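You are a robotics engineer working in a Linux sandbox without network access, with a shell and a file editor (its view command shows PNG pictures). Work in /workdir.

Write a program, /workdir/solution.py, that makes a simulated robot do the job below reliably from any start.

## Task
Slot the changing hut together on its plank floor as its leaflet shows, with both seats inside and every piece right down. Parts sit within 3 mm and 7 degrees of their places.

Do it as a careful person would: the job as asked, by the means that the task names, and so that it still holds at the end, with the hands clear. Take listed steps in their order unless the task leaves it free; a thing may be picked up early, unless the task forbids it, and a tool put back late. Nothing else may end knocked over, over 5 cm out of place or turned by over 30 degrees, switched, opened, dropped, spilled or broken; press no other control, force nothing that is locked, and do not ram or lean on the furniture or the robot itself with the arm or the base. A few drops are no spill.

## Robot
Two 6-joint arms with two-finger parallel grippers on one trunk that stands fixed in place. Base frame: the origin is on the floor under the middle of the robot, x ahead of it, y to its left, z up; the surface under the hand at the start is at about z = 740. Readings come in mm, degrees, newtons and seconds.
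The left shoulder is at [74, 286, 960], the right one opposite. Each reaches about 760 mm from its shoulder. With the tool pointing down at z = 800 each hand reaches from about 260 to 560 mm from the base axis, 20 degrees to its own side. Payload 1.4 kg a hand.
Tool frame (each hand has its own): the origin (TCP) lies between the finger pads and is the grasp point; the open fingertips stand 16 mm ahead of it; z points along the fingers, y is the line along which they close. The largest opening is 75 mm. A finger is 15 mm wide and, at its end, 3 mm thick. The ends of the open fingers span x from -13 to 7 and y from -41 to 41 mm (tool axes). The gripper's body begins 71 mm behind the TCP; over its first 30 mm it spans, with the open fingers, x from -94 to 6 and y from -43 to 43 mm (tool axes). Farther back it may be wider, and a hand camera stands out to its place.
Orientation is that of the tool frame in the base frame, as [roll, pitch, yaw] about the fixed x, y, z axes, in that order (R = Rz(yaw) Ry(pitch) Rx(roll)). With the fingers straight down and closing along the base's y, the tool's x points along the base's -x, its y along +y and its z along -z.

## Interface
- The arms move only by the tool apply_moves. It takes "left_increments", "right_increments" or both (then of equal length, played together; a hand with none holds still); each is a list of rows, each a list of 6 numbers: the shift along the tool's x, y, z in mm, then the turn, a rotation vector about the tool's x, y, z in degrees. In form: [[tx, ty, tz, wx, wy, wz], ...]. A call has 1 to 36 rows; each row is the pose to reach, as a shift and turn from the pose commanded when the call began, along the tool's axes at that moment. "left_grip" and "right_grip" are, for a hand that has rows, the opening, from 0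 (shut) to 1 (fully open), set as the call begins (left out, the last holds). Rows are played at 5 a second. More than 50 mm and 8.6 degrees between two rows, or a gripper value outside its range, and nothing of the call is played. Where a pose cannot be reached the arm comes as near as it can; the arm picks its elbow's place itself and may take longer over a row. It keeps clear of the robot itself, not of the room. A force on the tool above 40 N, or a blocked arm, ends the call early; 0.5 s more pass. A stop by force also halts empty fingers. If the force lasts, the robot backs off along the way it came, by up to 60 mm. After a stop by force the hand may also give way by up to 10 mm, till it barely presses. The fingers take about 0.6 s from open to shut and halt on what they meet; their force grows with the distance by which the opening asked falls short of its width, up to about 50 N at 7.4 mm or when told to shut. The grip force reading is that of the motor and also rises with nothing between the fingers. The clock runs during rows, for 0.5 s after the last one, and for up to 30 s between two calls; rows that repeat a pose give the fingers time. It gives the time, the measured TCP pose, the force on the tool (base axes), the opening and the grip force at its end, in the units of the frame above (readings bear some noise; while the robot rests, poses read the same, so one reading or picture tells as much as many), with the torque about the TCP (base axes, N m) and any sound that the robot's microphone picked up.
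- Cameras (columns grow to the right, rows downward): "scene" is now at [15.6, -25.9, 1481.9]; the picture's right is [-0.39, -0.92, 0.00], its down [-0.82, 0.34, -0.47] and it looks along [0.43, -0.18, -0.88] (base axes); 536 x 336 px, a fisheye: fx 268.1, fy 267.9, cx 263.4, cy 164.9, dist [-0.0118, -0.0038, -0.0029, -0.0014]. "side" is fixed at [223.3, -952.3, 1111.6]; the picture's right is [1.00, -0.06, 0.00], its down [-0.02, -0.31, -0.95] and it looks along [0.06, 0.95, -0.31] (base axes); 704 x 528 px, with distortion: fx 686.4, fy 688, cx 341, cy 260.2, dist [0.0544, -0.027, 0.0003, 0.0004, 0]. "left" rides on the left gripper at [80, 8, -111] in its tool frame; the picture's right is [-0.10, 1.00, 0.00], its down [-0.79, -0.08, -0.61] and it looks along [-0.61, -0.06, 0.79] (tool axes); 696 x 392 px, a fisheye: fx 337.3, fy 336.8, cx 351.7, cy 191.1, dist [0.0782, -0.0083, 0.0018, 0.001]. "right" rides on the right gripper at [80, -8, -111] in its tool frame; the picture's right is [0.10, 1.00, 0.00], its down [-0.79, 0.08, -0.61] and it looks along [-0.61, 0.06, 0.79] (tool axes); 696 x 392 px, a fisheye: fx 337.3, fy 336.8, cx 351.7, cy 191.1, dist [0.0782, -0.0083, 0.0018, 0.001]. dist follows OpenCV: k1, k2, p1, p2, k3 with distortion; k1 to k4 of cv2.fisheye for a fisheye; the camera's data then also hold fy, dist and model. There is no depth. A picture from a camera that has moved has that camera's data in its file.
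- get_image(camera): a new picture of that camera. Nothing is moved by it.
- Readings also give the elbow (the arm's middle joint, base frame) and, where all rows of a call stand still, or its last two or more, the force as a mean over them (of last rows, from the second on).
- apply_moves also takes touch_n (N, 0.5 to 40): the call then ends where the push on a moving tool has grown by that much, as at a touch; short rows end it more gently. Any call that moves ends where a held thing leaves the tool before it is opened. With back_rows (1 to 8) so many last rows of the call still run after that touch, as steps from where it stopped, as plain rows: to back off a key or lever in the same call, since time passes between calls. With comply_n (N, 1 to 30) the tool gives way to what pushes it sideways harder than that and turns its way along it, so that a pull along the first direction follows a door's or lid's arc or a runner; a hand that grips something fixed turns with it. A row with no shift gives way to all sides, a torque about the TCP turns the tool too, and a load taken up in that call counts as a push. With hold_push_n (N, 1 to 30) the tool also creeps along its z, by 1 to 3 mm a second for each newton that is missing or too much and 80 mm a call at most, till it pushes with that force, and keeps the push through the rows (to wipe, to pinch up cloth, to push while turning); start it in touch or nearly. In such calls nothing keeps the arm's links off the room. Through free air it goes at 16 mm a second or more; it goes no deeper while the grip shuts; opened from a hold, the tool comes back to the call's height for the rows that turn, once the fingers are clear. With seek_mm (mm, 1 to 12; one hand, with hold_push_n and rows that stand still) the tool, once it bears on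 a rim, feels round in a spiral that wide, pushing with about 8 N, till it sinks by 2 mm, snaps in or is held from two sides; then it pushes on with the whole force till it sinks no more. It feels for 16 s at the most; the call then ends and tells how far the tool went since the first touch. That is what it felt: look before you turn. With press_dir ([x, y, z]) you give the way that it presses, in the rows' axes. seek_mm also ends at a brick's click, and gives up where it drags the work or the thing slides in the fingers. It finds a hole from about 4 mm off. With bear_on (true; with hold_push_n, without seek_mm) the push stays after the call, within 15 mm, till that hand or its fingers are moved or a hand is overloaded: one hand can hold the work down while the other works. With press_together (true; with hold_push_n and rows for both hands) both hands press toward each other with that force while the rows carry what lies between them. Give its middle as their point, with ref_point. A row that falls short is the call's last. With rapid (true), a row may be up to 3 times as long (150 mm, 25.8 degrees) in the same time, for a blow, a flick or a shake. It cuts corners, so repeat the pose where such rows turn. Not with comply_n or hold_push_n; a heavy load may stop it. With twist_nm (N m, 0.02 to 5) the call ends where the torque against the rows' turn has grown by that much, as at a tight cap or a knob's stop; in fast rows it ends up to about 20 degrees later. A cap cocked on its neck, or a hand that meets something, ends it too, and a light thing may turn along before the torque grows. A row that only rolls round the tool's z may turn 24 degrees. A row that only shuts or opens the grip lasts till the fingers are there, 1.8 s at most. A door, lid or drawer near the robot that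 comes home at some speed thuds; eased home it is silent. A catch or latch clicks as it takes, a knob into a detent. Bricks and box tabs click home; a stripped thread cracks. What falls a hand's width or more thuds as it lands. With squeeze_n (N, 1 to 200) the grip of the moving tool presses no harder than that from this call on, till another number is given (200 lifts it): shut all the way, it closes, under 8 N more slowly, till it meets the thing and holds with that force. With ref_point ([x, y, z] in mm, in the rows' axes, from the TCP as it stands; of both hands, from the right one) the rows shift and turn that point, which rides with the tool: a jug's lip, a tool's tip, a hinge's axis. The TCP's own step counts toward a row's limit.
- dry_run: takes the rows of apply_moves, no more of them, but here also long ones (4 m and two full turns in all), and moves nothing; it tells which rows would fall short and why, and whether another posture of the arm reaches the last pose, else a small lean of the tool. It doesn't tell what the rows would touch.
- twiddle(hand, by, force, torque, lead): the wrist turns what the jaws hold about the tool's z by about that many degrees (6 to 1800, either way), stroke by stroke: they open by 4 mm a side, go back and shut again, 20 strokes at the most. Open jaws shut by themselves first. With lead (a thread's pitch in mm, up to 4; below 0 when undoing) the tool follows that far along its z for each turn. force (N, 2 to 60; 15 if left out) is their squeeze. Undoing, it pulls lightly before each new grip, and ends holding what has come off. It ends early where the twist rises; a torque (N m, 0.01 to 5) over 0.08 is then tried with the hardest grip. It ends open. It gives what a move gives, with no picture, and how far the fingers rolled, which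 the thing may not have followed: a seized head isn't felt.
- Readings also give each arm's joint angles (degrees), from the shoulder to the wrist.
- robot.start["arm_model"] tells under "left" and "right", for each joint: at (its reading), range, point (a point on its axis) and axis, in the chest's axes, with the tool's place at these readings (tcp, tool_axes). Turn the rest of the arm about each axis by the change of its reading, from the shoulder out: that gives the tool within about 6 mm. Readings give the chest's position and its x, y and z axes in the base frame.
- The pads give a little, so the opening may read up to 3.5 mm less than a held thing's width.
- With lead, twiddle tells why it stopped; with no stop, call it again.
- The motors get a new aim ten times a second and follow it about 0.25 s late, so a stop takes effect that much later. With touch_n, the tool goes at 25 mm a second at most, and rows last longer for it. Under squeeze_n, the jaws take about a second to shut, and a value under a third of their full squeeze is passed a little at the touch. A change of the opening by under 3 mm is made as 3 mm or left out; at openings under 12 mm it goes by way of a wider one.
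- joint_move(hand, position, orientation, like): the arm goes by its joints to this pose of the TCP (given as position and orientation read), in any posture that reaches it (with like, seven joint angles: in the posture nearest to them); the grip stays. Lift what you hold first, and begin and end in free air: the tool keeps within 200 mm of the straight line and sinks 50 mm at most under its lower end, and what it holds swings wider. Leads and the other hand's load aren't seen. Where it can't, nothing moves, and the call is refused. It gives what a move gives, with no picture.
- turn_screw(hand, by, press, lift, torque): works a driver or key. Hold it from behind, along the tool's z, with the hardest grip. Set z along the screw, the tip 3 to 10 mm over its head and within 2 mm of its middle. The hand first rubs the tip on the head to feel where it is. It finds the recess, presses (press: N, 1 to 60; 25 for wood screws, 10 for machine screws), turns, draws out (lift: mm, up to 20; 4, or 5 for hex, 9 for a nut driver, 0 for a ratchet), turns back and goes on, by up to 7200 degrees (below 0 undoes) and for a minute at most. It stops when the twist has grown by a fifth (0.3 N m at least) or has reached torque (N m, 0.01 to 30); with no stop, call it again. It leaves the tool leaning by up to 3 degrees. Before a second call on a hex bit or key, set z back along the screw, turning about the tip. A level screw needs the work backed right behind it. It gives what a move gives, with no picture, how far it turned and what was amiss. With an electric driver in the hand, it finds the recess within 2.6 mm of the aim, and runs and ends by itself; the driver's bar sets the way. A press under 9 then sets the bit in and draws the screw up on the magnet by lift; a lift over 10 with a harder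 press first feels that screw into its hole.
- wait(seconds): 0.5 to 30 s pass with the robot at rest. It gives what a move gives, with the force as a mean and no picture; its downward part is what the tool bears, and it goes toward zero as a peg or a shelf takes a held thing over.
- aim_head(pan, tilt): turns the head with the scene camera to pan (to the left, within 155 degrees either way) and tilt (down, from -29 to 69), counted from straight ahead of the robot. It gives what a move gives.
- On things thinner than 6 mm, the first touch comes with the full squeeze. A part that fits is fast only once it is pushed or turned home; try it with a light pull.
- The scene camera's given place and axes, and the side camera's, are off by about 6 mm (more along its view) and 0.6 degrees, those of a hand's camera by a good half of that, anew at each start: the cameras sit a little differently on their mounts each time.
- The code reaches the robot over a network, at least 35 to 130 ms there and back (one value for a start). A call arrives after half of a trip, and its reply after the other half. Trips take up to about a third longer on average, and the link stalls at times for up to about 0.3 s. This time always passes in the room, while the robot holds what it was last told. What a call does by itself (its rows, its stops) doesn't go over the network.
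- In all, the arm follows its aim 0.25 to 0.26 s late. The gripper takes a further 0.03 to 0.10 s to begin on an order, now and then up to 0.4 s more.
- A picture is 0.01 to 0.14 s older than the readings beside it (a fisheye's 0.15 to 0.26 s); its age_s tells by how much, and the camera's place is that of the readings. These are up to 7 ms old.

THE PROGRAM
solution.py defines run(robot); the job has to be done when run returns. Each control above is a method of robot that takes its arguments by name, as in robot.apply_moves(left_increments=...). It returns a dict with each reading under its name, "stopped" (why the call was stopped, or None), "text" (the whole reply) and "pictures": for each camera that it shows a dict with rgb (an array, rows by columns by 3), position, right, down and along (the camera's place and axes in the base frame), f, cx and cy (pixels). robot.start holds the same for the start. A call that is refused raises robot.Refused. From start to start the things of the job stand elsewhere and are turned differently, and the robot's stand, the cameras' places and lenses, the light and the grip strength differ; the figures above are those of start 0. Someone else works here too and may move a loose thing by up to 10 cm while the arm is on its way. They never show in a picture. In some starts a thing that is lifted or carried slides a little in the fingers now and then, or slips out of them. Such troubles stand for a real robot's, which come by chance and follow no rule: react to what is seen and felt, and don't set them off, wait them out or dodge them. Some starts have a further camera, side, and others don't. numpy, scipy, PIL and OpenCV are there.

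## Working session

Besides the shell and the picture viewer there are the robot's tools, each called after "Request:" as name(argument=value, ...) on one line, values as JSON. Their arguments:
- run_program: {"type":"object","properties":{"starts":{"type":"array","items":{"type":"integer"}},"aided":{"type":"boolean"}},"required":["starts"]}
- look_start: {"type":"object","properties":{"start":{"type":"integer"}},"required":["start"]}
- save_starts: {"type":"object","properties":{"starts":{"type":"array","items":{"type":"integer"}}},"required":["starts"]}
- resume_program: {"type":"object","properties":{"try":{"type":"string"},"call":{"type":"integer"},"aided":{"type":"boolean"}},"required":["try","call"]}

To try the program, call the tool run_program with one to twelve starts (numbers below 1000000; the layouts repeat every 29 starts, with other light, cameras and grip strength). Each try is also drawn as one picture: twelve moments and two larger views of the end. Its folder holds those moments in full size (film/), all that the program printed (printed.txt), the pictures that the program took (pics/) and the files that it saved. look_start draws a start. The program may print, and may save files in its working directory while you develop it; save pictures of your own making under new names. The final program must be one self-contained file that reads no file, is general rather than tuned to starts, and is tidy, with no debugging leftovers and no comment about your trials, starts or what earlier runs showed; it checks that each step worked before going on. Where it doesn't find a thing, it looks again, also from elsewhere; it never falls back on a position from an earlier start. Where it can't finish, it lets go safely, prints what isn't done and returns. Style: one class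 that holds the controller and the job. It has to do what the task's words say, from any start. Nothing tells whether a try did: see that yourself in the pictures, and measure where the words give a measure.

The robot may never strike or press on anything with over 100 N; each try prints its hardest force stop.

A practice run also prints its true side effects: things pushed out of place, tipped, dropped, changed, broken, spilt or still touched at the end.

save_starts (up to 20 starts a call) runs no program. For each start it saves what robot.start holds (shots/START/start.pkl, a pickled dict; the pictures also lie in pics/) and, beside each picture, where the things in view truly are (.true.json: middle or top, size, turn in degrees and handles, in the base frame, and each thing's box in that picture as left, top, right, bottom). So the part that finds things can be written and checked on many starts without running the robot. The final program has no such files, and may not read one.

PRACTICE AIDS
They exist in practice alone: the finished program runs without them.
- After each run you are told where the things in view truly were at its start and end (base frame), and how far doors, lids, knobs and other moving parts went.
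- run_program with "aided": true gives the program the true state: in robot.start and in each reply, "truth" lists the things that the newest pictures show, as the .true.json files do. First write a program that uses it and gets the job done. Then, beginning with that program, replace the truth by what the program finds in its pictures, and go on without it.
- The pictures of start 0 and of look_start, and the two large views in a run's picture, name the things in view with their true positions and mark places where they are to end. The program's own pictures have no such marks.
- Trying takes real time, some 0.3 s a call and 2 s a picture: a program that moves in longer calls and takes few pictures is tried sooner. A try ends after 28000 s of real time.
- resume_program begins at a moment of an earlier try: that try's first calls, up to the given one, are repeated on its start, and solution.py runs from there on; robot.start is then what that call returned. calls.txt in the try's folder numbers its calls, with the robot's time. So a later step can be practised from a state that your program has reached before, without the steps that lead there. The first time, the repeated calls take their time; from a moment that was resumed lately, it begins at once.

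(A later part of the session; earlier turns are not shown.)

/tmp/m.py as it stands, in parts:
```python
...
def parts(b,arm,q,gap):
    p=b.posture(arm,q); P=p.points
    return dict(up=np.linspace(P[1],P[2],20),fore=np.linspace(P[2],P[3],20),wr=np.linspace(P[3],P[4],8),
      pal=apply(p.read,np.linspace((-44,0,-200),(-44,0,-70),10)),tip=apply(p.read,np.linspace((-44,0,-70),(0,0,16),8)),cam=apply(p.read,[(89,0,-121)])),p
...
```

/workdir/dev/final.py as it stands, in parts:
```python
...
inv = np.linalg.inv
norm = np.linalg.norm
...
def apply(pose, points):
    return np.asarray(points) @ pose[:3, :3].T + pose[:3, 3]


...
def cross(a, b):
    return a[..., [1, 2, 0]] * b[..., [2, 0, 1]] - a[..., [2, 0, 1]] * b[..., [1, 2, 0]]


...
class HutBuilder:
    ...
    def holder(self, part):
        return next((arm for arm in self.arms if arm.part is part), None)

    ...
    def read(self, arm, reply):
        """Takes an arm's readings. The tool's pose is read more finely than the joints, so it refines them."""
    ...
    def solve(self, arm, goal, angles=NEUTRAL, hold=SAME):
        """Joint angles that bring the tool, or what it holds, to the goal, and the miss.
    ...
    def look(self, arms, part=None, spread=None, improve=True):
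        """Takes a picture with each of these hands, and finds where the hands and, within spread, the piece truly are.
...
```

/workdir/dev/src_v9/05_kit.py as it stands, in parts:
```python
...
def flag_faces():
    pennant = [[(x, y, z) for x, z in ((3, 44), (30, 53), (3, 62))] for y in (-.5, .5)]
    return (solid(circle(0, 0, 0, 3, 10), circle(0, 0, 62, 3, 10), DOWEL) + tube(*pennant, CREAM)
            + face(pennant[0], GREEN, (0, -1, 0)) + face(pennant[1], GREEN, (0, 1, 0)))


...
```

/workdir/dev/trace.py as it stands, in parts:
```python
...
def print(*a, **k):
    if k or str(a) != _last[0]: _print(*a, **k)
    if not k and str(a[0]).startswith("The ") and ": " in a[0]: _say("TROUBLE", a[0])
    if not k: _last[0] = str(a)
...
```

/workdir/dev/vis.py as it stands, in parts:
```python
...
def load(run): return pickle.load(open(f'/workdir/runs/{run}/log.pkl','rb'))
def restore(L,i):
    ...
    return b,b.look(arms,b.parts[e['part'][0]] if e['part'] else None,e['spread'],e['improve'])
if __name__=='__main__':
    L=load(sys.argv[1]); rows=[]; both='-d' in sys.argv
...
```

```bash
cd /workdir; cat > /tmp/flagcal2.py <<'E'
import pickle,numpy as np
np.set_printoptions(precision=2,suppress=True,linewidth=200)
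V=pickle.load(open('/tmp/flagV.pkl','rb'))
# shape parameters: radius, low edge z at pole, low edge z at tip, top edge z at pole, top edge z at tip, pole top
names=['radius','low@pole','low@tip','top@pole','top@tip','poletop']
groups=sorted({(v['run'],v['i']) for v in V}); n=len(names)
A=[];y=[];W=[]
for v in V:
    P,M=v['P'],v['M']; g=groups.index((v['run'],v['i']))
    for p,m,r,w in zip(P,M,v['r'],v['w']):
        if w<.1: continue
        s=np.zeros(n)
        if p[0]>4.5:
            t=(p[0]-3)/27
            if p[2]<53: s[1],s[2]=m[2]*(1-t),m[2]*t
            else: s[3],s[4]=m[2]*(1-t),m[2]*t
        elif p[2]>60.5: s[5]=m[2]; s[0]=m[:2]@p[:2]/3
        elif 16<p[2]<43 or p[0]<0 and p[2]>16: s[0]=m[:2]@p[:2]/max(np.hypot(*p[:2]),1)
        else: continue
        row=np.zeros(n+6*len(groups)); row[:n]=s; row[n+6*g:n+6*g+6]=m
        A.append(row); y.append(r); W.append(w)
A,y,W=map(np.array,(A,y,W))
prior=np.r_[np.full(n,.01),np.tile(1/np.array([.6,.6,.4,2,2,3])**2*.15,len(groups))]
w=W.copy()
for k in range(6):
    H=A.T@(A*w[:,None])+np.diag(prior); x=np.linalg.solve(H,A.T@(w*y)); e=y-A@x; w=W/(1+(e/.5)**2)
print(len(y),np.sqrt((w*e**2).sum()/w.sum()))
for nm,a,s in zip(names,x,np.sqrt(np.diag(np.linalg.inv(H)))*.35): print(nm,round(a,2),round(s,2))
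for g,k in zip(groups,x[n:].reshape(-1,6)): print(g,k)
E
python /tmp/flagcal2.py
```

```text
2075 0.21196668156118445
radius 0.02 0.01
low@pole -0.98 0.09
low@tip -0.05 0.13
top@pole 0.27 0.09
top@tip -0.45 0.11
poletop 0.28 0.09
('029_start61', 420) [ 0.19  0.05 -0.02  0.02 -0.54  1.23]
('029_start61', 425) [ 0.08  0.32 -0.03  0.41 -0.29  1.77]
('029_start64', 465) [-0.02 -0.01 -0.    0.04 -0.14  0.3 ]
('029_start64', 469) [ 0.07  0.07 -0.01  0.16 -0.21  1.04]
('029_start66', 461) [ 0.21  0.03  0.06  0.01 -0.42  0.53]
('029_start66', 466) [ 0.11 -0.15 -0.04 -0.09 -0.16  0.84]
('029_start68', 543) [ 0.01  0.04  0.04 -0.01  0.03  0.26]
('029_start68', 547) [ 0.16  0.08  0.01  0.05 -0.29  0.54]
('029_start70', 403) [-0.03  0.05  0.12  0.03 -0.01  1.33]
('029_start70', 408) [ 0.12  0.07  0.11  0.1  -0.19  0.4 ]
('029_start72', 490) [-0.04  0.   -0.03 -0.06 -0.18  1.48]
('029_start72', 495) [ 0.14  0.22  0.01 -0.   -0.24 -0.19]
('029_start75', 363) [-0.09  0.   -0.1   0.05 -0.11  1.7 ]
('029_start75', 368) [-0.02  0.35  0.08  0.39 -0.01  0.36]
('029_start78', 404) [ 0.08  0.03  0.04  0.01 -0.1  -0.05]
('029_start78', 408) [-0.08  0.14  0.05  0.26 -0.02  0.98]
('029_start88', 526) [ 0.07  0.02  0.18  0.11 -0.08 -1.4 ]
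('029_start88', 531) [ 0.13  0.22  0.03 -0.18 -0.19 -0.54]
('030_start104', 385) [-0.23  0.03 -0.01 -0.02 -0.04  1.46]
('030_start104', 390) [-0.27  0.14  0.04  0.21  0.32  0.82]
('030_start110', 486) [-0.08  0.08 -0.01  0.05 -0.25  1.79]
('030_start110', 491) [-0.12 -0.15  0.03 -0.26  0.03  0.59]
('030_start113', 528) [ 0.14 -0.01  0.06 -0.01 -0.26  0.05]
('030_start113', 532) [ 0.39 -0.4   0.02 -0.17 -0.55  1.04]
('030_start62', 478) [ 0.11  0.04 -0.03  0.02 -0.18  0.86]
('030_start62', 482) [ 0.63  0.3   0.08  0.47 -0.79  0.24]
('030_start66', 459) [ 0.21 -0.14  0.09 -0.18 -0.49  0.22]
('030_start66', 464) [ 0.04 -0.05 -0.01 -0.04 -0.12  0.54]
('030_start94', 511) [-0.04  0.03  0.16  0.15 -0.21  0.35]
('030_start94', 515) [ 0.04  0.53  0.06  0.61 -0.05  0.6 ]
('030_start96', 478) [-0.09 -0.12  0.27 -0.25  0.13 -0.31]
('030_start97', 424) [ 0.3   0.01  0.1   0.12 -0.52  0.51]
('030_start97', 428) [ 0.    0.13  0.07  0.32 -0.11  0.97]
('030_start98', 409) [ 0.18  0.06  0.07  0.02 -0.51  1.12]
('030_start98', 414) [ 0.19  0.05  0.02 -0.01 -0.38  0.45]
```

```bash
cd /workdir; python - <<'E'
import sys; sys.path.insert(0,'dev'); from sub import sub
sub('05_kit.py',"((3, 44), (30, 53), (3, 62))","((3, 43), (30, 52.6), (3, 62.2))")
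E
dev/build.sh dev
cat > /tmp/hold.py <<'E'
import sys,glob
exec(open('/workdir/dev/vis.py').read().split("if __name__")[0])
cv2.setNumThreads(1)
variants={'cur':(3,.5,3,.4,2.5,.4),'roll':(3,1,3,2,2.5,2),'tight':(1,1,3,2,1.5,2),'tight2':(1.2,.5,4,1,1,1.5)}
def episodes(L):
    ep=[];last=None
    for i,e in enumerate(L['log']):
        if e['kind']!='look': continue
        held=any(a['part']==[13] for a in e['state']['arms'])
        if held and (not last): ep.append([])
        if held: ep[-1].append(i)
        last=held
    return ep
for d in sorted(glob.glob('/workdir/runs/030_*')+glob.glob('/workdir/runs/029_*')+glob.glob('/workdir/runs/027_*'))[int(sys.argv[1])::2]:
    run=d.split('/')[-1]; L=load(run)
    for ep in episodes(L):
        own=[i for i in ep if L['log'][i]['part']==[13]]
        if len(own)<2: continue
        P=lambda i:L['log'][i]['state']['parts']
        roof=P(own[0])[13][0][2,3]>80
        depth=lambda i:P(i)[13][0][2,3]-(114 if roof else -13)
        if depth(own[0])<18: continue
        deep=[i for i in own if depth(i)<7.5]
        if not deep and 'start117' not in run: continue
        j=deep[0] if deep else own[1]
        b,e=restore(L,j); arm=b.holder(b.parts[13]); b.look([b.arms[n=='right'] for n in e['arms']],None,None,False)
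        tool=arm.tool; hole=apply(b.parts[12].pose,(0,0,53)) if roof else np.array([-55,290,-8])
        ax=np.cross(tool[:3,1],(0,0,1)); ax/=norm(ax); ax*=np.sign(ax@tool[:3,0])
        def err(h):
            f=(tool@h)[:3,3]; return f"{(f-hole)@ax:5.1f},{(f-hole)@tool[:3,1]:5.1f},{f[2]-(114 if roof else -13):5.1f}"
        b,e=restore(L,own[0]); arm=b.holder(b.parts[13]); s=f"{run} {'roof' if roof else 'rack'} tries{own.index(j)} h0 {err(arm.hold)}"
        for name,sp in variants.items():
            b,e=restore(L,own[0]); p=b.parts[13]; arm=b.holder(p)
            S=np.kron(np.eye(2),arm.hold[:3,:3])*np.array(sp)
            b.look([b.arms[n=='right'] for n in e['arms']],p,S,True)
            s+=f" | {name} {err(arm.hold)} {p.score:.2f}"
        print(s,flush=True)
E
(python /tmp/hold.py 0 > /tmp/h0.txt 2>&1 & python /tmp/hold.py 1 > /tmp/h1.txt 2>&1; wait); sort /tmp/h0.txt /tmp/h1.txt
```

```text
027_start50 roof tries1 h0  -1.6, -0.2, -1.9 | cur   0.1, -0.6, -0.5 1.00 | roll   0.0, -0.7, -0.5 1.00 | tight   0.1, -0.8, -0.4 1.00 | tight2   0.2, -0.7, -0.2 1.00
027_start51 rack tries3 h0   1.0,  0.6,  2.6 | cur  -2.8,  0.0,  2.4 0.79 | roll  -2.8, -0.1,  2.3 0.71 | tight  -2.6, -0.0,  2.5 0.75 | tight2  -2.4, -0.0,  2.6 0.73
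027_start51 roof tries3 h0   5.5, -0.0,  5.3 | cur   4.9, -0.3,  3.4 1.00 | roll   4.9, -0.3,  3.4 1.00 | tight   5.0, -0.3,  3.5 1.00 | tight2   4.9, -0.3,  3.4 0.99
027_start53 rack tries1 h0   0.6,  0.1,  1.7 | cur   1.4,  0.2,  4.8 0.96 | roll   1.6,  0.2,  5.0 1.00 | tight   1.2,  0.2,  4.6 1.00 | tight2   1.3,  0.2,  4.7 0.96
027_start53 roof tries1 h0   2.7,  0.3,  7.7 | cur  -3.9,  0.6,  3.8 0.70 | roll  -6.4,  0.7,  2.4 0.83 | tight   0.3,  0.6,  5.7 0.68 | tight2   1.2,  0.6,  3.6 0.66
027_start56 roof tries1 h0  -1.0, -0.7, -0.8 | cur   0.1, -0.5,  0.8 1.00 | roll   0.1, -0.4,  0.9 1.00 | tight   0.1, -0.4,  0.9 1.00 | tight2  -0.2, -0.4,  0.6 1.00
027_start57 roof tries1 h0   2.6, -0.5, -2.8 | cur  -0.7, -0.5,  0.5 0.86 | roll  -0.9, -0.6,  0.4 0.89 | tight  -0.2, -0.5,  0.9 0.89 | tight2   0.3, -0.6, -3.9 0.61
027_start71 roof tries5 h0  -0.4,  0.4,  5.4 | cur   0.2,  0.5,  6.2 1.00 | roll   0.4,  0.5,  6.3 1.00 | tight   0.3,  0.5,  6.2 1.00 | tight2   0.2,  0.5,  6.4 1.00
027_start75 roof tries1 h0  -0.8,  0.1, -0.9 | cur  -0.2,  0.0, -0.0 0.83 | roll  -5.2, -0.2, -1.0 0.77 | tight  -0.3, -0.2,  0.2 0.83 | tight2  -1.0, -0.1, -0.1 0.85
029_start61 rack tries1 h0   0.7, -0.3, -0.4 | cur   0.7,  0.1,  4.7 1.00 | roll   0.7,  0.2,  4.7 1.00 | tight   0.7,  0.2,  4.7 1.00 | tight2   0.7,  0.2,  4.8 1.00
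029_start61 roof tries1 h0   6.7, -0.4, -2.9 | cur   3.7,  0.1, -1.3 1.00 | roll   3.8,  0.1, -1.3 1.00 | tight   4.8,  0.3, -1.0 1.00 | tight2   4.4,  0.2, -1.2 1.00
029_start62 rack tries1 h0  -0.9, -0.3,  1.2 | cur   0.4, -0.5,  3.1 0.76 | roll   0.3, -0.5,  3.1 0.73 | tight   0.4, -0.5,  3.1 0.76 | tight2   0.4, -0.5,  3.1 0.76
029_start62 roof tries1 h0  -3.0, -0.8,  4.0 | cur  -0.4, -0.4,  5.5 0.98 | roll  -0.4, -0.5,  5.5 1.00 | tight  -0.3, -0.5,  5.8 1.00 | tight2  -0.6, -0.5,  5.8 0.91
029_start64 roof tries1 h0   0.1,  0.3,  0.8 | cur   3.1,  0.5,  5.9 0.97 | roll   3.2,  0.5,  6.0 0.97 | tight   3.2,  0.5,  5.8 0.97 | tight2   2.9,  0.4,  5.6 0.97
029_start66 roof tries1 h0  -0.9, -0.1,  2.1 | cur  -0.8, -0.4,  4.3 1.00 | roll  -0.7, -0.4,  4.4 1.00 | tight  -1.1, -0.5,  4.5 0.97 | tight2  -1.0, -0.4,  4.5 0.94
029_start68 rack tries1 h0  -0.2,  0.6,  4.8 | cur  -2.0,  0.4,  3.6 0.97 | roll  -2.0,  0.4,  3.5 0.97 | tight  -1.9,  0.4,  3.6 0.97 | tight2  -1.9,  0.4,  3.6 0.97
029_start68 roof tries1 h0   0.8,  0.8,  2.7 | cur  -0.4,  0.5,  1.6 0.74 | roll  -0.2,  0.4,  1.6 0.85 | tight  -0.2,  0.4,  1.8 0.86 | tight2  -0.1,  0.4,  1.7 0.85
029_start70 rack tries1 h0   0.5,  0.2,  2.4 | cur   0.3,  0.1,  3.9 1.00 | roll   0.3,  0.2,  4.0 1.00 | tight   0.4,  0.1,  4.0 1.00 | tight2   0.3,  0.1,  4.0 1.00
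029_start70 roof tries1 h0   4.2,  0.8,  7.9 | cur   3.3,  0.5,  1.4 0.85 | roll   3.4,  0.5,  1.5 0.87 | tight   3.3,  0.5,  1.5 0.88 | tight2   3.3,  0.5,  1.4 0.87
029_start72 roof tries1 h0   0.8, -0.6,  5.8 | cur   1.2, -0.3,  6.4 0.93 | roll   1.3, -0.3,  6.5 0.95 | tight   1.1, -0.3,  6.4 0.93 | tight2   1.2, -0.3,  6.4 0.93
029_start75 roof tries1 h0  -0.5, -0.0, -1.4 | cur  -0.5, -0.1,  0.5 1.00 | roll  -0.6, -0.1,  0.5 1.00 | tight  -0.5, -0.1,  0.5 1.00 | tight2  -0.5, -0.1,  0.6 1.00
029_start78 rack tries5 h0   0.2,  0.2,  4.3 | cur  -1.6,  0.3,  3.4 0.90 | roll  -1.4,  0.4,  3.6 0.90 | tight  -1.2,  0.4,  3.8 0.96 | tight2  -1.1,  0.4,  3.9 0.93
029_start78 roof tries1 h0   1.3, -0.4,  1.7 | cur  -0.2, -0.3,  1.5 0.96 | roll  -0.3, -0.3,  1.5 1.00 | tight  -0.1, -0.3,  1.6 1.00 | tight2  -0.3, -0.3,  1.5 1.00
029_start88 rack tries1 h0   1.0, -0.2,  4.8 | cur   0.6,  0.0,  6.0 0.91 | roll   0.5,  0.0,  6.1 0.90 | tight   0.6, -0.0,  6.0 0.93 | tight2   0.5,  0.0,  5.9 0.91
029_start88 roof tries1 h0   7.1, -0.6,  0.4 | cur   4.3, -0.3,  0.4 1.00 | roll   4.3, -0.2,  0.4 1.00 | tight   3.9, -0.2,  0.5 1.00 | tight2   5.3, -0.1,  0.5 0.92
029_start88 roof tries1 h0 267.1,151.3,-91.2 | cur 267.8,151.9,-97.7 0.80 | roll 267.7,151.9,-97.7 0.80 | tight 267.5,152.0,-97.6 0.82 | tight2 267.6,152.0,-97.6 0.81
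030_start104 roof tries1 h0  -1.8, -0.9, -1.0 | cur  -0.4, -0.6, -0.0 1.00 | roll  -0.4, -0.5,  0.0 1.00 | tight  -0.5, -0.5, -0.1 1.00 | tight2  -0.5, -0.5, -0.1 1.00
030_start110 roof tries1 h0   2.1, -0.2, -0.2 | cur  -0.1, -0.4,  2.5 0.97 | roll  -0.1, -0.4,  2.4 1.00 | tight  -0.1, -0.5,  2.4 0.97 | tight2  -0.1, -0.5,  2.4 0.97
030_start113 roof tries1 h0   0.8, -0.7,  5.6 | cur  -0.3, -0.6,  7.1 1.00 | roll  -0.3, -0.6,  7.1 1.00 | tight  -0.3, -0.6,  7.0 1.00 | tight2  -0.4, -0.6,  7.0 1.00
030_start117 rack tries1 h0   6.8,  0.7, 10.4 | cur   1.3,  0.0,  7.6 0.97 | roll   1.0,  0.0,  7.1 0.94 | tight   1.0,  0.1,  7.3 0.97 | tight2   1.2, -0.0,  7.3 0.94
030_start117 rack tries38 h0   1.6,  1.2,  2.8 | cur  -0.2,  0.9,  3.8 1.00 | roll  -0.6,  1.0,  3.5 1.00 | tight  -0.0,  1.1,  4.2 1.00 | tight2  -0.2,  1.0,  4.0 0.98
030_start62 rack tries3 h0   0.6,  0.3,  3.1 | cur   0.2,  0.2,  4.9 0.72 | roll   0.2,  0.2,  4.8 0.72 | tight   0.2,  0.2,  4.8 0.72 | tight2   0.5,  0.2,  5.1 0.73
030_start62 roof tries3 h0  -0.9,  0.1,  2.7 | cur  -1.4,  0.3,  4.4 0.76 | roll  -1.5,  0.5,  4.2 0.90 | tight  -1.9,  0.5,  3.9 0.84 | tight2  -1.7,  0.5,  4.2 0.84
030_start66 roof tries1 h0   0.9,  0.3,  1.6 | cur  -0.4,  0.1,  4.1 1.00 | roll  -0.4,  0.1,  4.1 1.00 | tight  -0.4,  0.1,  4.2 1.00 | tight2  -0.3,  0.1,  4.2 1.00
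030_start94 roof tries1 h0  -0.2, -0.6,  1.5 | cur  -0.1, -0.6,  3.2 1.00 | roll  -0.1, -0.5,  3.2 1.00 | tight  -0.1, -0.5,  3.2 1.00 | tight2  -0.0, -0.5,  3.3 1.00
030_start96 rack tries1 h0   1.1,  0.6,  1.3 | cur   0.5,  0.2,  5.8 0.63 | roll   0.4,  0.1,  5.7 0.60 | tight   0.4,  0.1,  5.8 0.63 | tight2   0.7,  0.2,  6.0 0.61
030_start96 roof tries1 h0   0.5,  0.2,  3.0 | cur   0.3,  0.3,  4.5 0.98 | roll   0.3,  0.3,  4.5 0.98 | tight   0.3,  0.3,  4.5 1.00 | tight2   0.3,  0.3,  4.5 1.00
030_start97 rack tries1 h0   1.7,  0.7,  6.1 | cur  -1.4,  0.5,  6.2 0.90 | roll  -1.4,  0.5,  6.3 0.90 | tight  -1.4,  0.5,  6.3 0.93 | tight2  -1.3,  0.5,  6.3 0.90
030_start97 roof tries1 h0   2.6,  0.4, -0.5 | cur  -0.3,  0.3,  0.9 0.82 | roll  -0.1,  0.4,  1.0 0.98 | tight  -0.5,  0.5,  0.7 0.93 | tight2  -0.1,  0.5,  1.0 0.96
030_start98 roof tries1 h0   0.2, -0.1,  1.1 | cur  -0.4, -0.1,  3.2 0.96 | roll  -0.4, -0.1,  3.2 0.96 | tight  -0.6, -0.1,  3.2 0.92 | tight2  -0.6, -0.1,  3.2 0.97
```

```bash
cd /workdir; sed -n '486,540p' runs/030_start117/trace.txt | sed -E 's/ [lr]\?? [0-9.]+\/[0-9]+,[^[]*\[[^]]*\]//g' | cut -c1-200
```

```text
[ 1556|3327]     glide c632 e103 off [-4.1  1.4 -3.0] F [ 1.0 -0.2 -1.8] togoal [-3.2  5.0 24.9  1.0 -0.5  0.2]
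[ 1560|3335]     glide c633 e105 off [0.3 0.6 2.3] F [ 2.1 -0.7  0.0] togoal [-2.9  0.0  7.1 -0.1 -0.3  0.1]
[ 1560|3340]   look#538 c635 | 0.49/43 inhand [0.0 0.0 0.0 0.0 0.0 0.0] togoal [-3.6 -0.4  7.9 -0.1 -0.4 -0.1]
[ 1565|3347]     glide c637 e103 off [-2.3 -0.1 -2.8] F [ 0.4  0.0 -1.5] togoal [-4.8  2.3 24.9  0.6 -0.6 -0.1]
[ 1566|3348]     glide c638 e103 off [-3.6 -0.1 -4.1] F [-1.0  0.1 -1.2] togoal [-1.5  4.1 23.9  0.8 -0.3 -0.2]
[ 1566|3353]   look#542 c640 | 0.56/54 inhand [ 0.6  0.5 -2.2  0.0  1.3 -0.1] togoal [-0.2  4.2 25.3  0.9 -1.7 -0.1]
[ 1571|3357]     glide c641 e104 off [-3.2  1.2 -4.2] F [-2.3  0.3 -0.6] togoal [ 0.7  3.4 23.9  0.7 -0.4  0.2]
[ 1574|3362]     glide c642 e105 off [-0.3 -1.0 -0.7] F [0.7 0.1 0.3] togoal [-0.5  0.0  4.3 -0.0  0.1  0.1]
[ 1574|3366]   look#545 c644 | 0.44/34 inhand [ 0.0 -0.0 -0.0  0.0  0.0  0.0] togoal [-0.2 -0.2  4.8 -0.1  0.2  0.2]
[ 1578|3382]   look#547 c647 | 0.53/30 inhand [ 0.0 -0.7 -0.0  0.1 -0.0 -0.0] togoal [0.0 0.4 2.0 0.0 0.2 0.2]
[ 1578|3395]   look#548 c649 | 0.45/29 inhand [0.0 0.0 0.0 0.0 0.0 0.0] togoal [0.1 0.3 2.1 0.0 0.2 0.2]
[ 1584|3406]     opening 42.0
[ 1589|3411]     glide c652 e101 off [-1.7  0.7 -2.6] F [ 1.8  0.3 -1.3]
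[ 1589|3415]   look#552 c654 | 0.87/84 moved [-0.5  0.6 -2.2  1.4  0.1 -2.3] togoal [-0.7  0.8  0.2  1.4  0.3 -1.9]
[ 1596|3419] FIND flag
[ 1598|3420]   route left -> [-51.6 291.8 116.5] y0 p-10 r-0 top 117 (0.1s)
[ 1603|3424]   look#556 c658 | 0.97/36 moved [-0.0  0.3 -0.0  0.4  1.5  0.1] togoal [-0.7  1.1  0.2  1.8  1.8 -1.8]
[ 1603|3430] PLAN c658 flag left final=False cost 0.0 w6 from [-54.8 293.1  25.0] y87 p19 r2 to [-53.7 290.0  25.0] y0 p23 r0 (6.2s)
[ 1603|3430]     opening 42.0
[ 1611|3435]   route left -> [-53.9 273.3  81.7] y87 p19 r2 top 116 (0.1s)
[ 1616|3439]   look#559 c661 | 0.98/48 moved [ 0.0 -0.7  0.2 -0.3  0.1 -0.1] togoal [-0.4 -0.7  0.4 -5.0  4.1 87.8]
[ 1619|3442]     glide c662 e95 off [-1.8 -0.8  0.5] F [-1.3  0.4 -0.4]
[ 1622|3443]     glide c663 e97 off [-0.5 -2.3  0.8] F [-0.1 -0.2 -0.6]
[ 1624|3444]     glide c664 e95 off [-2.7 -0.4 -2.4] F [-1.7  0.5 -0.8]
[ 1627|3446]     glide c665 e97 off [-0.9 -2.3  0.0] F [-2.9  0.4 -0.3]
[ 1631|3450]   shut c666 gap 5.3
[ 1632|3452]   shut c667 gap 4.5
[ 1635|3457]     glide c669 e95 off [-1.8  0.3 -2.6] F [ 1.2 -0.1 -1.4] togoal [-2.4 -0.3 25.7 -4.6  4.3 87.8]
[ 1635|3458]   route left -> [-54.7 290.0  55.2] y-0 p23 r-0 top 85 (0.1s)
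[ 1640|3469]   vantage [-168.1  141.8   93.1] y55 p55 r-0 (5.4s)
[ 1652|3486]   look#571 c674 | 0.97/33 inhand [-2.7 -0.6  4.3  0.1 -2.8 -0.1] togoal [ 1.8  1.3 27.0  0.1 -2.3  0.4]
[ 1656|3491]     glide c675 e110 off [-1.0 -0.0  1.8] F [ 0.4 -1.0  0.6] togoal [-2.2  0.0 29.8 -0.0  0.2  0.2]
[ 1659|3496]     glide c676 e112 off [-0.8  0.1  1.9] F [-1.0  0.1  1.4] togoal [-1.2  0.1  6.8 -0.0  0.2  0.2]
[ 1659|3499]   look#574 c678 | 1.00/22 inhand [ 0.0  0.0 -0.0 -0.1  0.0  0.0] togoal [-1.3  0.1  7.1  0.0  0.2  0.3]
[ 1663|3516]   look#576 c681 | 0.96/23 inhand [ 0.0 -0.0 -0.0 -0.1  0.0  0.0] togoal [-1.2  0.2  7.1  0.1  0.1  0.3]
[ 1663|3526]   look#577 c683 | 0.96/23 inhand [ 0.0 -0.0 -0.0 -0.0  0.0  0.0] togoal [-1.2  0.2  7.1  0.1  0.1  0.3]
[ 1669|3541]   look#579 c686 | 0.96/23 inhand [ 0.0 -0.0  0.0 -0.0  0.0  0.0] togoal [-1.0  0.2  7.1  0.1  0.0  0.2]
[ 1673|3556]   look#581 c689 | 0.96/23 inhand [-0.0 -0.0 -0.0  0.0 -0.0 -0.0] togoal [-0.8  0.1  7.1  0.1 -0.0  0.2]
[ 1676|3567]     opening 42.0
[ 1680|3571]     glide c692 e112 off [-1.6 -0.1 -1.8] F [ 1.0 -0.3 -1.1]
[ 1680|3574]   look#585 c694 | 0.10/87 moved [0.0 0.0 0.0 0.0 0.0 0.0] togoal [0.0 0.0 0.0 0.0 0.0 0.0]
[ 1680|3580]   look#586 c696 | 0.12/95 moved [-0.0  0.0  0.0  0.0  0.0  0.0] togoal [-0.8  0.2  8.4  0.1 -0.1  0.3]
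[ 1691|3585] FIND flag
[ 1693|3586]   route left -> [-44.8 283.7 116.6] y0 p-9 r-0 top 117 (0.1s)
[ 1696|3589]   look#590 c700 | 0.21/34 moved [0.0 0.0 0.0 0.0 0.0 0.0] togoal [0.0 0.0 0.0 0.0 0.0 0.0]
[ 1698|3590]   route left -> [-246.7  512.5  272.9] y39 p23 r0 top 273 (0.1s)
[ 1702|3593]   route right -> [-148.1  241.5  124.9] y30 p35 r0 top 280 (0.1s)
[ 1709|3598]   look#594 c704 | 0.10/42 moved [0.0 0.0 0.0 0.0 0.0 0.0] togoal [0.0 0.0 0.0 0.0 0.0 0.0]
[ 1711|3600]   route right -> [-191.6 -377.7  280.5] y-36 p27 r0 top 280 (0.1s)
[ 1718|3603]   route left -> [-40.8 290.6 116.6] y70 p-10 r0 top 273 (0.1s)
[ 1722|3607]   look#598 c708 | 0.15/41 moved [0.0 0.0 0.0 0.0 0.0 0.0] togoal [0.0 0.0 0.0 0.0 0.0 0.0]
[ 1724|3608]   route left -> [-246.7  512.5  272.9] y39 p23 r0 top 273 (0.1s)
[ 1728|3610]   route right -> [-93.5 188.4 124.9] y70 p35 r-0 top 280 (0.1s)
[ 1734|3615]   look#602 c712 | 0.02/45 moved [0.0 0.0 0.0 0.0 0.0 0.0] togoal [0.0 0.0 0.0 0.0 0.0 0.0]
[ 1734|3615] TROUBLE The flag: the flag is not to be seen.
```

```bash
cd /workdir; ls; ls dev dev/src; wc -l dev/src/*; cat dev/src/10_job.py
```

```text
__pycache__
dev
pics
runs
shots
solution.py
start0
dev:
base0.py
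build.sh
camlib.py
chain.py
e1.py
e10.py
e11.py
e12.py
e13.py
e14.py
e2.py
e3.py
e4.py
e5.py
e6.py
e7.py
e8.py
e9.py
ends.py
final.py
fl.py
joints.py
mock.py
mockall.sh
osc.py
plot.py
reach.py
rf.py
seats.py
sheet.py
src
src_v1
src_v2
src_v3
src_v4
src_v5
src_v6
src_v7
src_v8
src_v8b
src_v9
sub.py
sum.py
t.sh
tab.py
tr.sh
trace.py
vis.py
watch.py

dev/src:
00_head.py
05_kit.py
07_pieces.py
10_job.py
15_arms.py
17_plan.py
20_vision.py
25_seeing.py
90_run.py
  116 dev/src/00_head.py
  209 dev/src/05_kit.py
   82 dev/src/07_pieces.py
  359 dev/src/10_job.py
  217 dev/src/15_arms.py
  244 dev/src/17_plan.py
  246 dev/src/20_vision.py
  251 dev/src/25_seeing.py
    3 dev/src/90_run.py
 1727 total
class HutBuilder:
    """The controller for both arms, and the job."""

    def __init__(self, robot):
        self.robot = robot
        self.lenses = {}
        self.base = flat(-435, 30, -762)                # the robot's base frame; a guess until the board is found
        self.lost = False                               # the last look did not show the board where it was thought to be
        self.board, self.beam = body(shape(board_faces()), SAME), body(shape(box(*BEAM, BLACK)), self.base, masks=True)
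        self.finger = {side: shape(finger_faces(side)) for side in (-1, 1, 0)}
        self.finger_skin = {side: skin(finger_faces(side), 4) for side in (-1, 1)}
        self.palm, self.palm_skin = [shape(faces) for faces in palm_blocks()], skin(sum(palm_blocks(), []), 10)
        self.parts = leaflet_steps()
        self.floor, *self.steps = self.parts
        self.arms = [self.arm_of(name) for name in ("left", "right")]

    # ------------------------------------------------------------- the job

    def build(self):
        """Goes through the leaflet, and again for any piece that a later one has disturbed."""
        try:
            for arm in self.arms:
                self.hurry(arm, list(np.linspace(arm.aim, PARKED, 20)))
            self.get_bearings()
            self.draw_nearer()
            for part in self.steps * 3:
                self.install(part)
        except Trouble as trouble:
            print(f"Stopped: {trouble}.")
        for arm in self.arms:
            with suppress(Trouble):
                self.travel(arm, PARKED)
        undone = [part.name for part in self.steps if not self.sits(part)]
        print(f"Not in place: {', '.join(undone)}." if undone else "The hut is built.")

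    def get_bearings(self):
        """Finds the work board, and how each free hand and its camera truly lie."""
        for arm in self.arms:
            self.travel(arm, PARKED)
        self.find_board()
        for arm, side in zip(self.arms, (1, -1)):
            if arm.part:
                continue
            for angles in self.lookouts(arm, np.array([-60, 130 * side, 0]), side * np.array([-20, -50, 0]), (10, 30)):
                self.travel(arm, angles)
                if not arm.mounted:
                    self.find_camera(arm)
                if arm.mounted and self.look([arm])[0].found:
                    break
            else:
                raise Trouble(f"the {arm.name} hand's camera does not show the work board")

    def draw_nearer(self):
        """If the back wall's rack is out of easy reach, draws the board's end a little nearer by the wall in front."""
        arm, (back, front) = self.arms[1], [part for part in self.steps if part.name.endswith("wall")]
        way = min((inv(self.base) @ back.pose)[0, 3] - EASY_REACH, 50)
        if way < 15:
            return
        self.survey()
        moves = [self.taking(arm, front, grip, front.pose) for grip in grips_at([(0, 50, 0)], 3, 20)]
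        move = min(moves, key=lambda move: move.cost + move.grip.cost)
        if move.cost == np.inf:
            return
        with suppress(Trouble):
            self.grasp(move)
            start = aim = arm.tool
            for _ in range(5):
                rest = way + difference(start, arm.tool)[0]
                if rest > 4:
                    aim = frame((-min(rest, 30), 0, 0)) @ aim
                    self.glide(arm, aim)
        if arm.part:
            self.base = self.beam.pose = frame(-difference(start, arm.tool)[:3]) @ self.base
            self.let_go(move)
        front.pose, front.seen = move.source, False
        self.get_bearings()

    def install(self, part):
        """Takes one piece to its place in the hut, unless it sits there, and tries again after any trouble."""
        move = None
        for _ in range(16):
            try:
                self.survey()
                if not self.holder(part):
                    if part.host:
                        self.install(part.host)
                    if self.sits(part):
                        return
                    move = self.plan(part)
                    self.pick(move)
                self.put(move)
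            except Trouble as trouble:
                print(f"The {part.name}: {trouble}.")
                part.troubles.append(str(trouble))
                hopeless = part.troubles.count(str(trouble)) >= 4
                if self.lost:
                    with suppress(Trouble):
                        self.get_bearings()
                if move:
                    self.recover(move, hopeless or len(part.troubles) % 2 == 0)
                if hopeless:
                    break
        if self.holder(part):
            self.recover(move, True)
        if not self.sits(part):
            raise Trouble(f"the {part.name} would not go in")

    def holder(self, part):
        return next((arm for arm in self.arms if arm.part is part), None)

    def recover(self, move, put_back):
        """Counts a trouble against the grip, feels whether the piece is still held, and may set it down again."""
        arm, part = move.arm, move.part
        move.grip.cost += 1.5
        with suppress(Trouble):
            if arm.part:
                self.fingers(arm, 0)
                if arm.gap < .8:
                    arm.part, part.seen = None, False
            if arm.part and put_back:
                stops = self.free(part, sum(part.stops, [])) if part.lies else []
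                costs = [self.placing(arm, part, self.true_grip(move), stop).cost - 4 * stop[2, 2] for stop in stops]
                goal = (stops + [move.source])[np.argmin(costs + [99])]
                self.put(Record(**dict(vars(move), goal=goal)), False)
        with suppress(Trouble):
            if arm.part and put_back:
                self.let_go(move)

    @staticmethod
    def true_grip(move):
        return Record(pose=inv(move.arm.hold), width=move.grip.width)

    @staticmethod
    def recognised(part):
        """Whether the last look has shown a piece. A faint likeness will do for one that can't lie just anyhow.

        One that is hidden from there is trusted once it has been looked for again from elsewhere.
        """
        return part.seen or not part.lies and part.score > .15 or part.count <= 12 and part.troubles

    def check_scene(self):
        if self.lost or not self.floor.seen:
            raise Trouble("the work board or the plank floor has moved")

    def grasp(self, move):
        """Looks at the piece from close by and takes hold of it, gently at first."""
        arm, part, grip = move.arm, move.part, move.grip
        self.fingers(arm, self.opening(arm, part, grip, move.postures[0]))
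        self.travel(arm, move.postures[2])
        spread = (3, 3, 1.5, 1, 1, 3) if part.loose else (.3, .3, .3, 1.5, part.swivel, part.swivel)
        for scale in 1, 3:
            self.look([arm], part, np.multiply(scale, spread))
            self.check_scene()
            if self.recognised(part):
                break
        if not self.recognised(part) or norm(difference(move.source, part.pose)) > 12:
            raise Trouble("it is no longer where it was seen")
        try:
            self.reach(arm, part.pose @ move.approach)
            for force in 7, 200:
                self.fingers(arm, 0, squeeze_n=force)
            if not max(.8, grip.width - 4) < arm.gap < grip.width + 2:
                raise Trouble("the fingers missed it")
        except Trouble:
            part.seen = False
            self.let_go(move)
            raise
        arm.part, arm.hold = part, self.squared(part, inv(arm.tool) @ part.pose, inv(grip.pose))

    def pick(self, move):
        """Takes hold of the piece and lifts it, unless it only has to be set right."""
        self.grasp(move)
        if not self.over(move.part, move.goal):
            self.lift(move.arm, self.lifted(move.part, move.arm.tool))

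    @staticmethod
    def squared(part, hold, planned):
        """How a piece lies in the hand once the pads have pressed it into their middle plane. A pole keeps its turn."""
        step, pole = difference(planned, hold), planned[:3, 2] * bool(part.host)
        return displaced(planned, step * (1, 0, 1, 0, 1, 0) + np.r_[0, 0, 0, pole * (pole @ step[3:])])

    def lift(self, arm, goal):
        """Raises the tool from where it truly is to the goal, and wiggles it if its piece sticks."""
        self.relax(arm)
        self.glide(arm, goal)
        for more in 0, 6, 12, 18:
            if arm.tool[2, 3] > goal[2, 3] - 10:
                return
            self.shake(arm, [arm.aim, self.solve(arm, raised(goal, more), arm.aim)[0]], 2)
        raise Trouble("it sticks")

    @staticmethod
    def over(part, goal):
        """Whether a piece is so near its place that it can be brought there in a straight line."""
        miss = difference(goal, part.pose)
        return norm(miss[:2]) < 25 and norm(miss[3:]) < 15

    @staticmethod
    def miss(part, goal):
        """How far a piece's feet are beside their place, and how far the highest is over it."""
        misses = apply(part.pose, part.feet) - apply(goal, part.feet)
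        return Record(beside=misses[:, :2].mean(0), height=misses[:, 2].max())

    @contextmanager
    def watched(self, move):
        """Has the free hand look on, if there is room for it, and gives the hands whose cameras see the work."""
        watcher, path = self.other(move.arm), self.way_to_watch(move)
        if path is None:
            yield [move.arm]
            return
        try:
            self.fingers(watcher, 75)
            self.hurry(watcher, path)
            yield [watcher, move.arm]
        finally:
            self.hurry(watcher, path[np.abs(np.array(path) - watcher.aim).max(1).argmin()::-1])

    def put(self, move, wary=True):
        """Carries the piece over its place, sinks it home, lets go and looks how it sits."""
        arm, part, goal = move.arm, move.part, move.goal
        final = self.final(part, goal)
        if not self.over(part, goal):
            posture = self.solve(arm, goal, NEUTRAL, arm.hold)[0]
            self.travel(arm, self.solve(arm, self.hover(part, goal), posture, arm.hold)[0])
        with self.watched(move) as eyes:
            self.check_hold(eyes, part)
            self.check_scene()
            if wary and self.miss(part, goal).height > part.guides[0][0]:
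                self.check_grip(move, eyes)
            for guide in part.guides:
                self.enter(arm, goal, eyes, *guide)
            self.press_home(arm, goal, eyes)
            if part.play and final:
                self.centre(arm, goal, eyes)
            self.let_go(move)
            part.loose = bool(part.lies) and not final
            if part.host and final:
                self.look(eyes, part.host, (1, 1, 1, .5, .5, .5))
            dropped = [goal.copy()] * int(self.miss(part, goal).height > 3)
            self.choose(eyes, part, dropped + [part.pose], (1, 1, 1.5, 2.5, 2.5, 1 + 2 * part.swivel))
            part.seen = part.seen and self.faced(part, eyes)
        for flag in self.steps:
            if flag.host and (flag is part or flag.host is part and self.over(flag, flag.goals[0])):
                flag.seen = False       # its turn only shows from above
        self.survey()
        if final and not self.sits(part):
            raise Trouble("it does not sit right")

    def check_hold(self, eyes, part, hanging=True):
        """Finds how the piece lies in the fingers, and where the piece is that it is to go into.

        A pole only shows how far it has slid while it hangs free.
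        """
        if part.host and self.over(part, part.goals[0]):
            self.look(eyes, part.host, (3, 1.5, 1, 1, 1, 1), hanging)
            if not self.sits(part.host, (5.5, 5.5, 7, 7.5)):
                raise Trouble(f"the {part.host.name} has moved")
        for scale in (1, 3) if hanging or not part.host else (.05,):
            swivel = part.swivel * (scale if part.lies else 1)
            self.look(eyes, part, (3 * scale, max(.5, swivel / 3), 3 * scale, swivel, 2.5 * scale, swivel), hanging)
            if part.seen:
                return

    def check_grip(self, move, eyes):
        """Makes sure that the piece was seen in the hand, and that the hand has room to put it in as it lies there."""
        arm, part = move.arm, move.part
        if not self.recognised(part):
            raise Trouble("it is not to be seen in the hand")
        slide = difference(inv(arm.hold), move.grip.pose)
        if part.repeat and (norm(slide[:3]) > 4 or part.troubles) and self.faced(part, eyes):
            shifted = [part.pose @ frame((count * part.repeat, 0, 0)) for count in (0, -1, 1)]
            self.choose(eyes, part, shifted, (1, .5, 1, .4, 1, .4))     # it may have been fitted two stripes off
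        part.leeway = max(part.leeway, 2)
        if norm(slide[3:]) > 8 and self.placing(arm, part, self.true_grip(move), move.goal).cost == np.inf:
            raise Trouble("it lies askew in the hand")

    def enter(self, arm, goal, eyes, top, through, *sway):
        """Lowers the held piece through a guide. Where it misses, it aims anew and may feel about with a sway."""
        part, aside = arm.part, np.zeros(3)
        for attempt in range(8):
            miss = self.miss(part, goal)
            if miss.height < through and norm(miss.beside) < 6:
                return
            if miss.height < top + 8:
                self.lift(arm, raised(arm.tool, top + 15 - miss.height))
            if attempt == 7:
                break
            if attempt:
                self.glide(arm, raised(goal, top + 15), arm.hold)
                self.check_hold(eyes, part)
            aim = frame(aside) @ goal
            self.glide(arm, raised(aim, top + 15), arm.hold)
            self.glide(arm, raised(aim, through - 3), arm.hold, 3)
            if any(sway):
                if attempt and self.miss(part, goal).height > through:
                    turns = np.linspace(0, 2 * np.pi, 17)[1:, None] * (1, 2) * (-1) ** attempt
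                    places = np.c_[sway * np.sin(turns), np.linspace(top - 1, top - 9, 16)]
                    self.urge(arm, [aim @ frame(place) for place in places], 12)
                self.urge(arm, [raised(aim, through - 10)], 2 if attempt else 4)
            self.check_hold(eyes, part, False)
            spiral = np.array([np.cos(2.4 * attempt), np.sin(2.4 * attempt)])
            aside[:2] = .6 * np.clip(difference(part.pose, aim)[:2], -4, 4) + min(.5 * attempt, 1.2) * spiral
        self.glide(arm, self.hover(part, goal), arm.hold)
        raise Trouble("it does not slip in")

    def urge(self, arm, poses, swings):
        """Takes the held piece through poses close by: with a shake or, where it is in a piece that yields, slowly."""
        path = [arm.aim]
        for pose in poses:
            path.append(self.solve(arm, pose, path[-1], arm.hold)[0])
        if arm.part.host:
            self.follow(arm, path, 3)
        else:
            self.shake(arm, path, swings)

    def press_home(self, arm, goal, eyes):
        """Presses the held piece down till it is home, it sinks no more, or the fingertips are on the ground."""
        miss = self.miss(arm.part, goal)
        for depth in 6, 6, 9, 12:
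            tips = apply(arm.tool, [(-6, 0, 16), (6, 0, 16)])[:, 2].min() - self.ground(*arm.tool[:2, 3])
            if min(miss.height, tips) < 1.5:
                return
            self.urge(arm, [raised(goal, max(miss.height - 30, -depth / (2 if arm.part.host else 1)))], 4)
            self.check_hold(eyes, arm.part, False)
            before, miss = miss, self.miss(arm.part, goal)
            if before.height - .4 < miss.height < 2.6:
                return

    def centre(self, arm, goal, eyes):
        """Centres a piece that has play along the ridge, or its host by it, aiming beyond by some of what was missed."""
        part, aim = arm.part, raised(goal, .5)
        for share in 0, .6, .5, .4, .4:
            miss = difference(part.pose, goal)
            if part.host:
                miss[1] = min((difference(part.host.pose, place) for place in part.host.goals), key=norm)[1]
            if abs(miss[1]) < 1.1 and abs(miss[5]) < 1.5:
                return
            aim = displaced(aim, (share or bool(part.host)) * miss * (0, 1, 0, 0, 0, 1))
            self.urge(arm, [aim], 2)
            self.check_hold(eyes, part, False)

    def let_go(self, move):
        """Eases the arm, opens the fingers and draws them straight back."""
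        arm = move.arm
        self.relax(arm)
        self.fingers(arm, self.opening(arm, move.part, move.grip, arm.angles), squeeze_n=200)
        arm.part = None
        self.glide(arm, withdrawn(arm.tool))

    def sits(self, part, slack=None):
        """Whether a piece was seen right down in its place. In its slot it may lean by as much as the slot lets it."""
        eased = part.slack + len(part.troubles) * np.array([.15, .15, .5, 2])
        *beside, yaw, lean = slack or np.minimum(eased, (3.3, 3, 6.5, 7.5))
        for goal in part.goals * part.seen:
            miss, turn = self.miss(part, goal), difference(goal, part.pose)[3:]
            if max(norm(miss.beside / beside), abs(turn[2]) / yaw, abs(miss.height) / 3, norm(turn[:2]) / lean) < 1:
                return True
        return False
```

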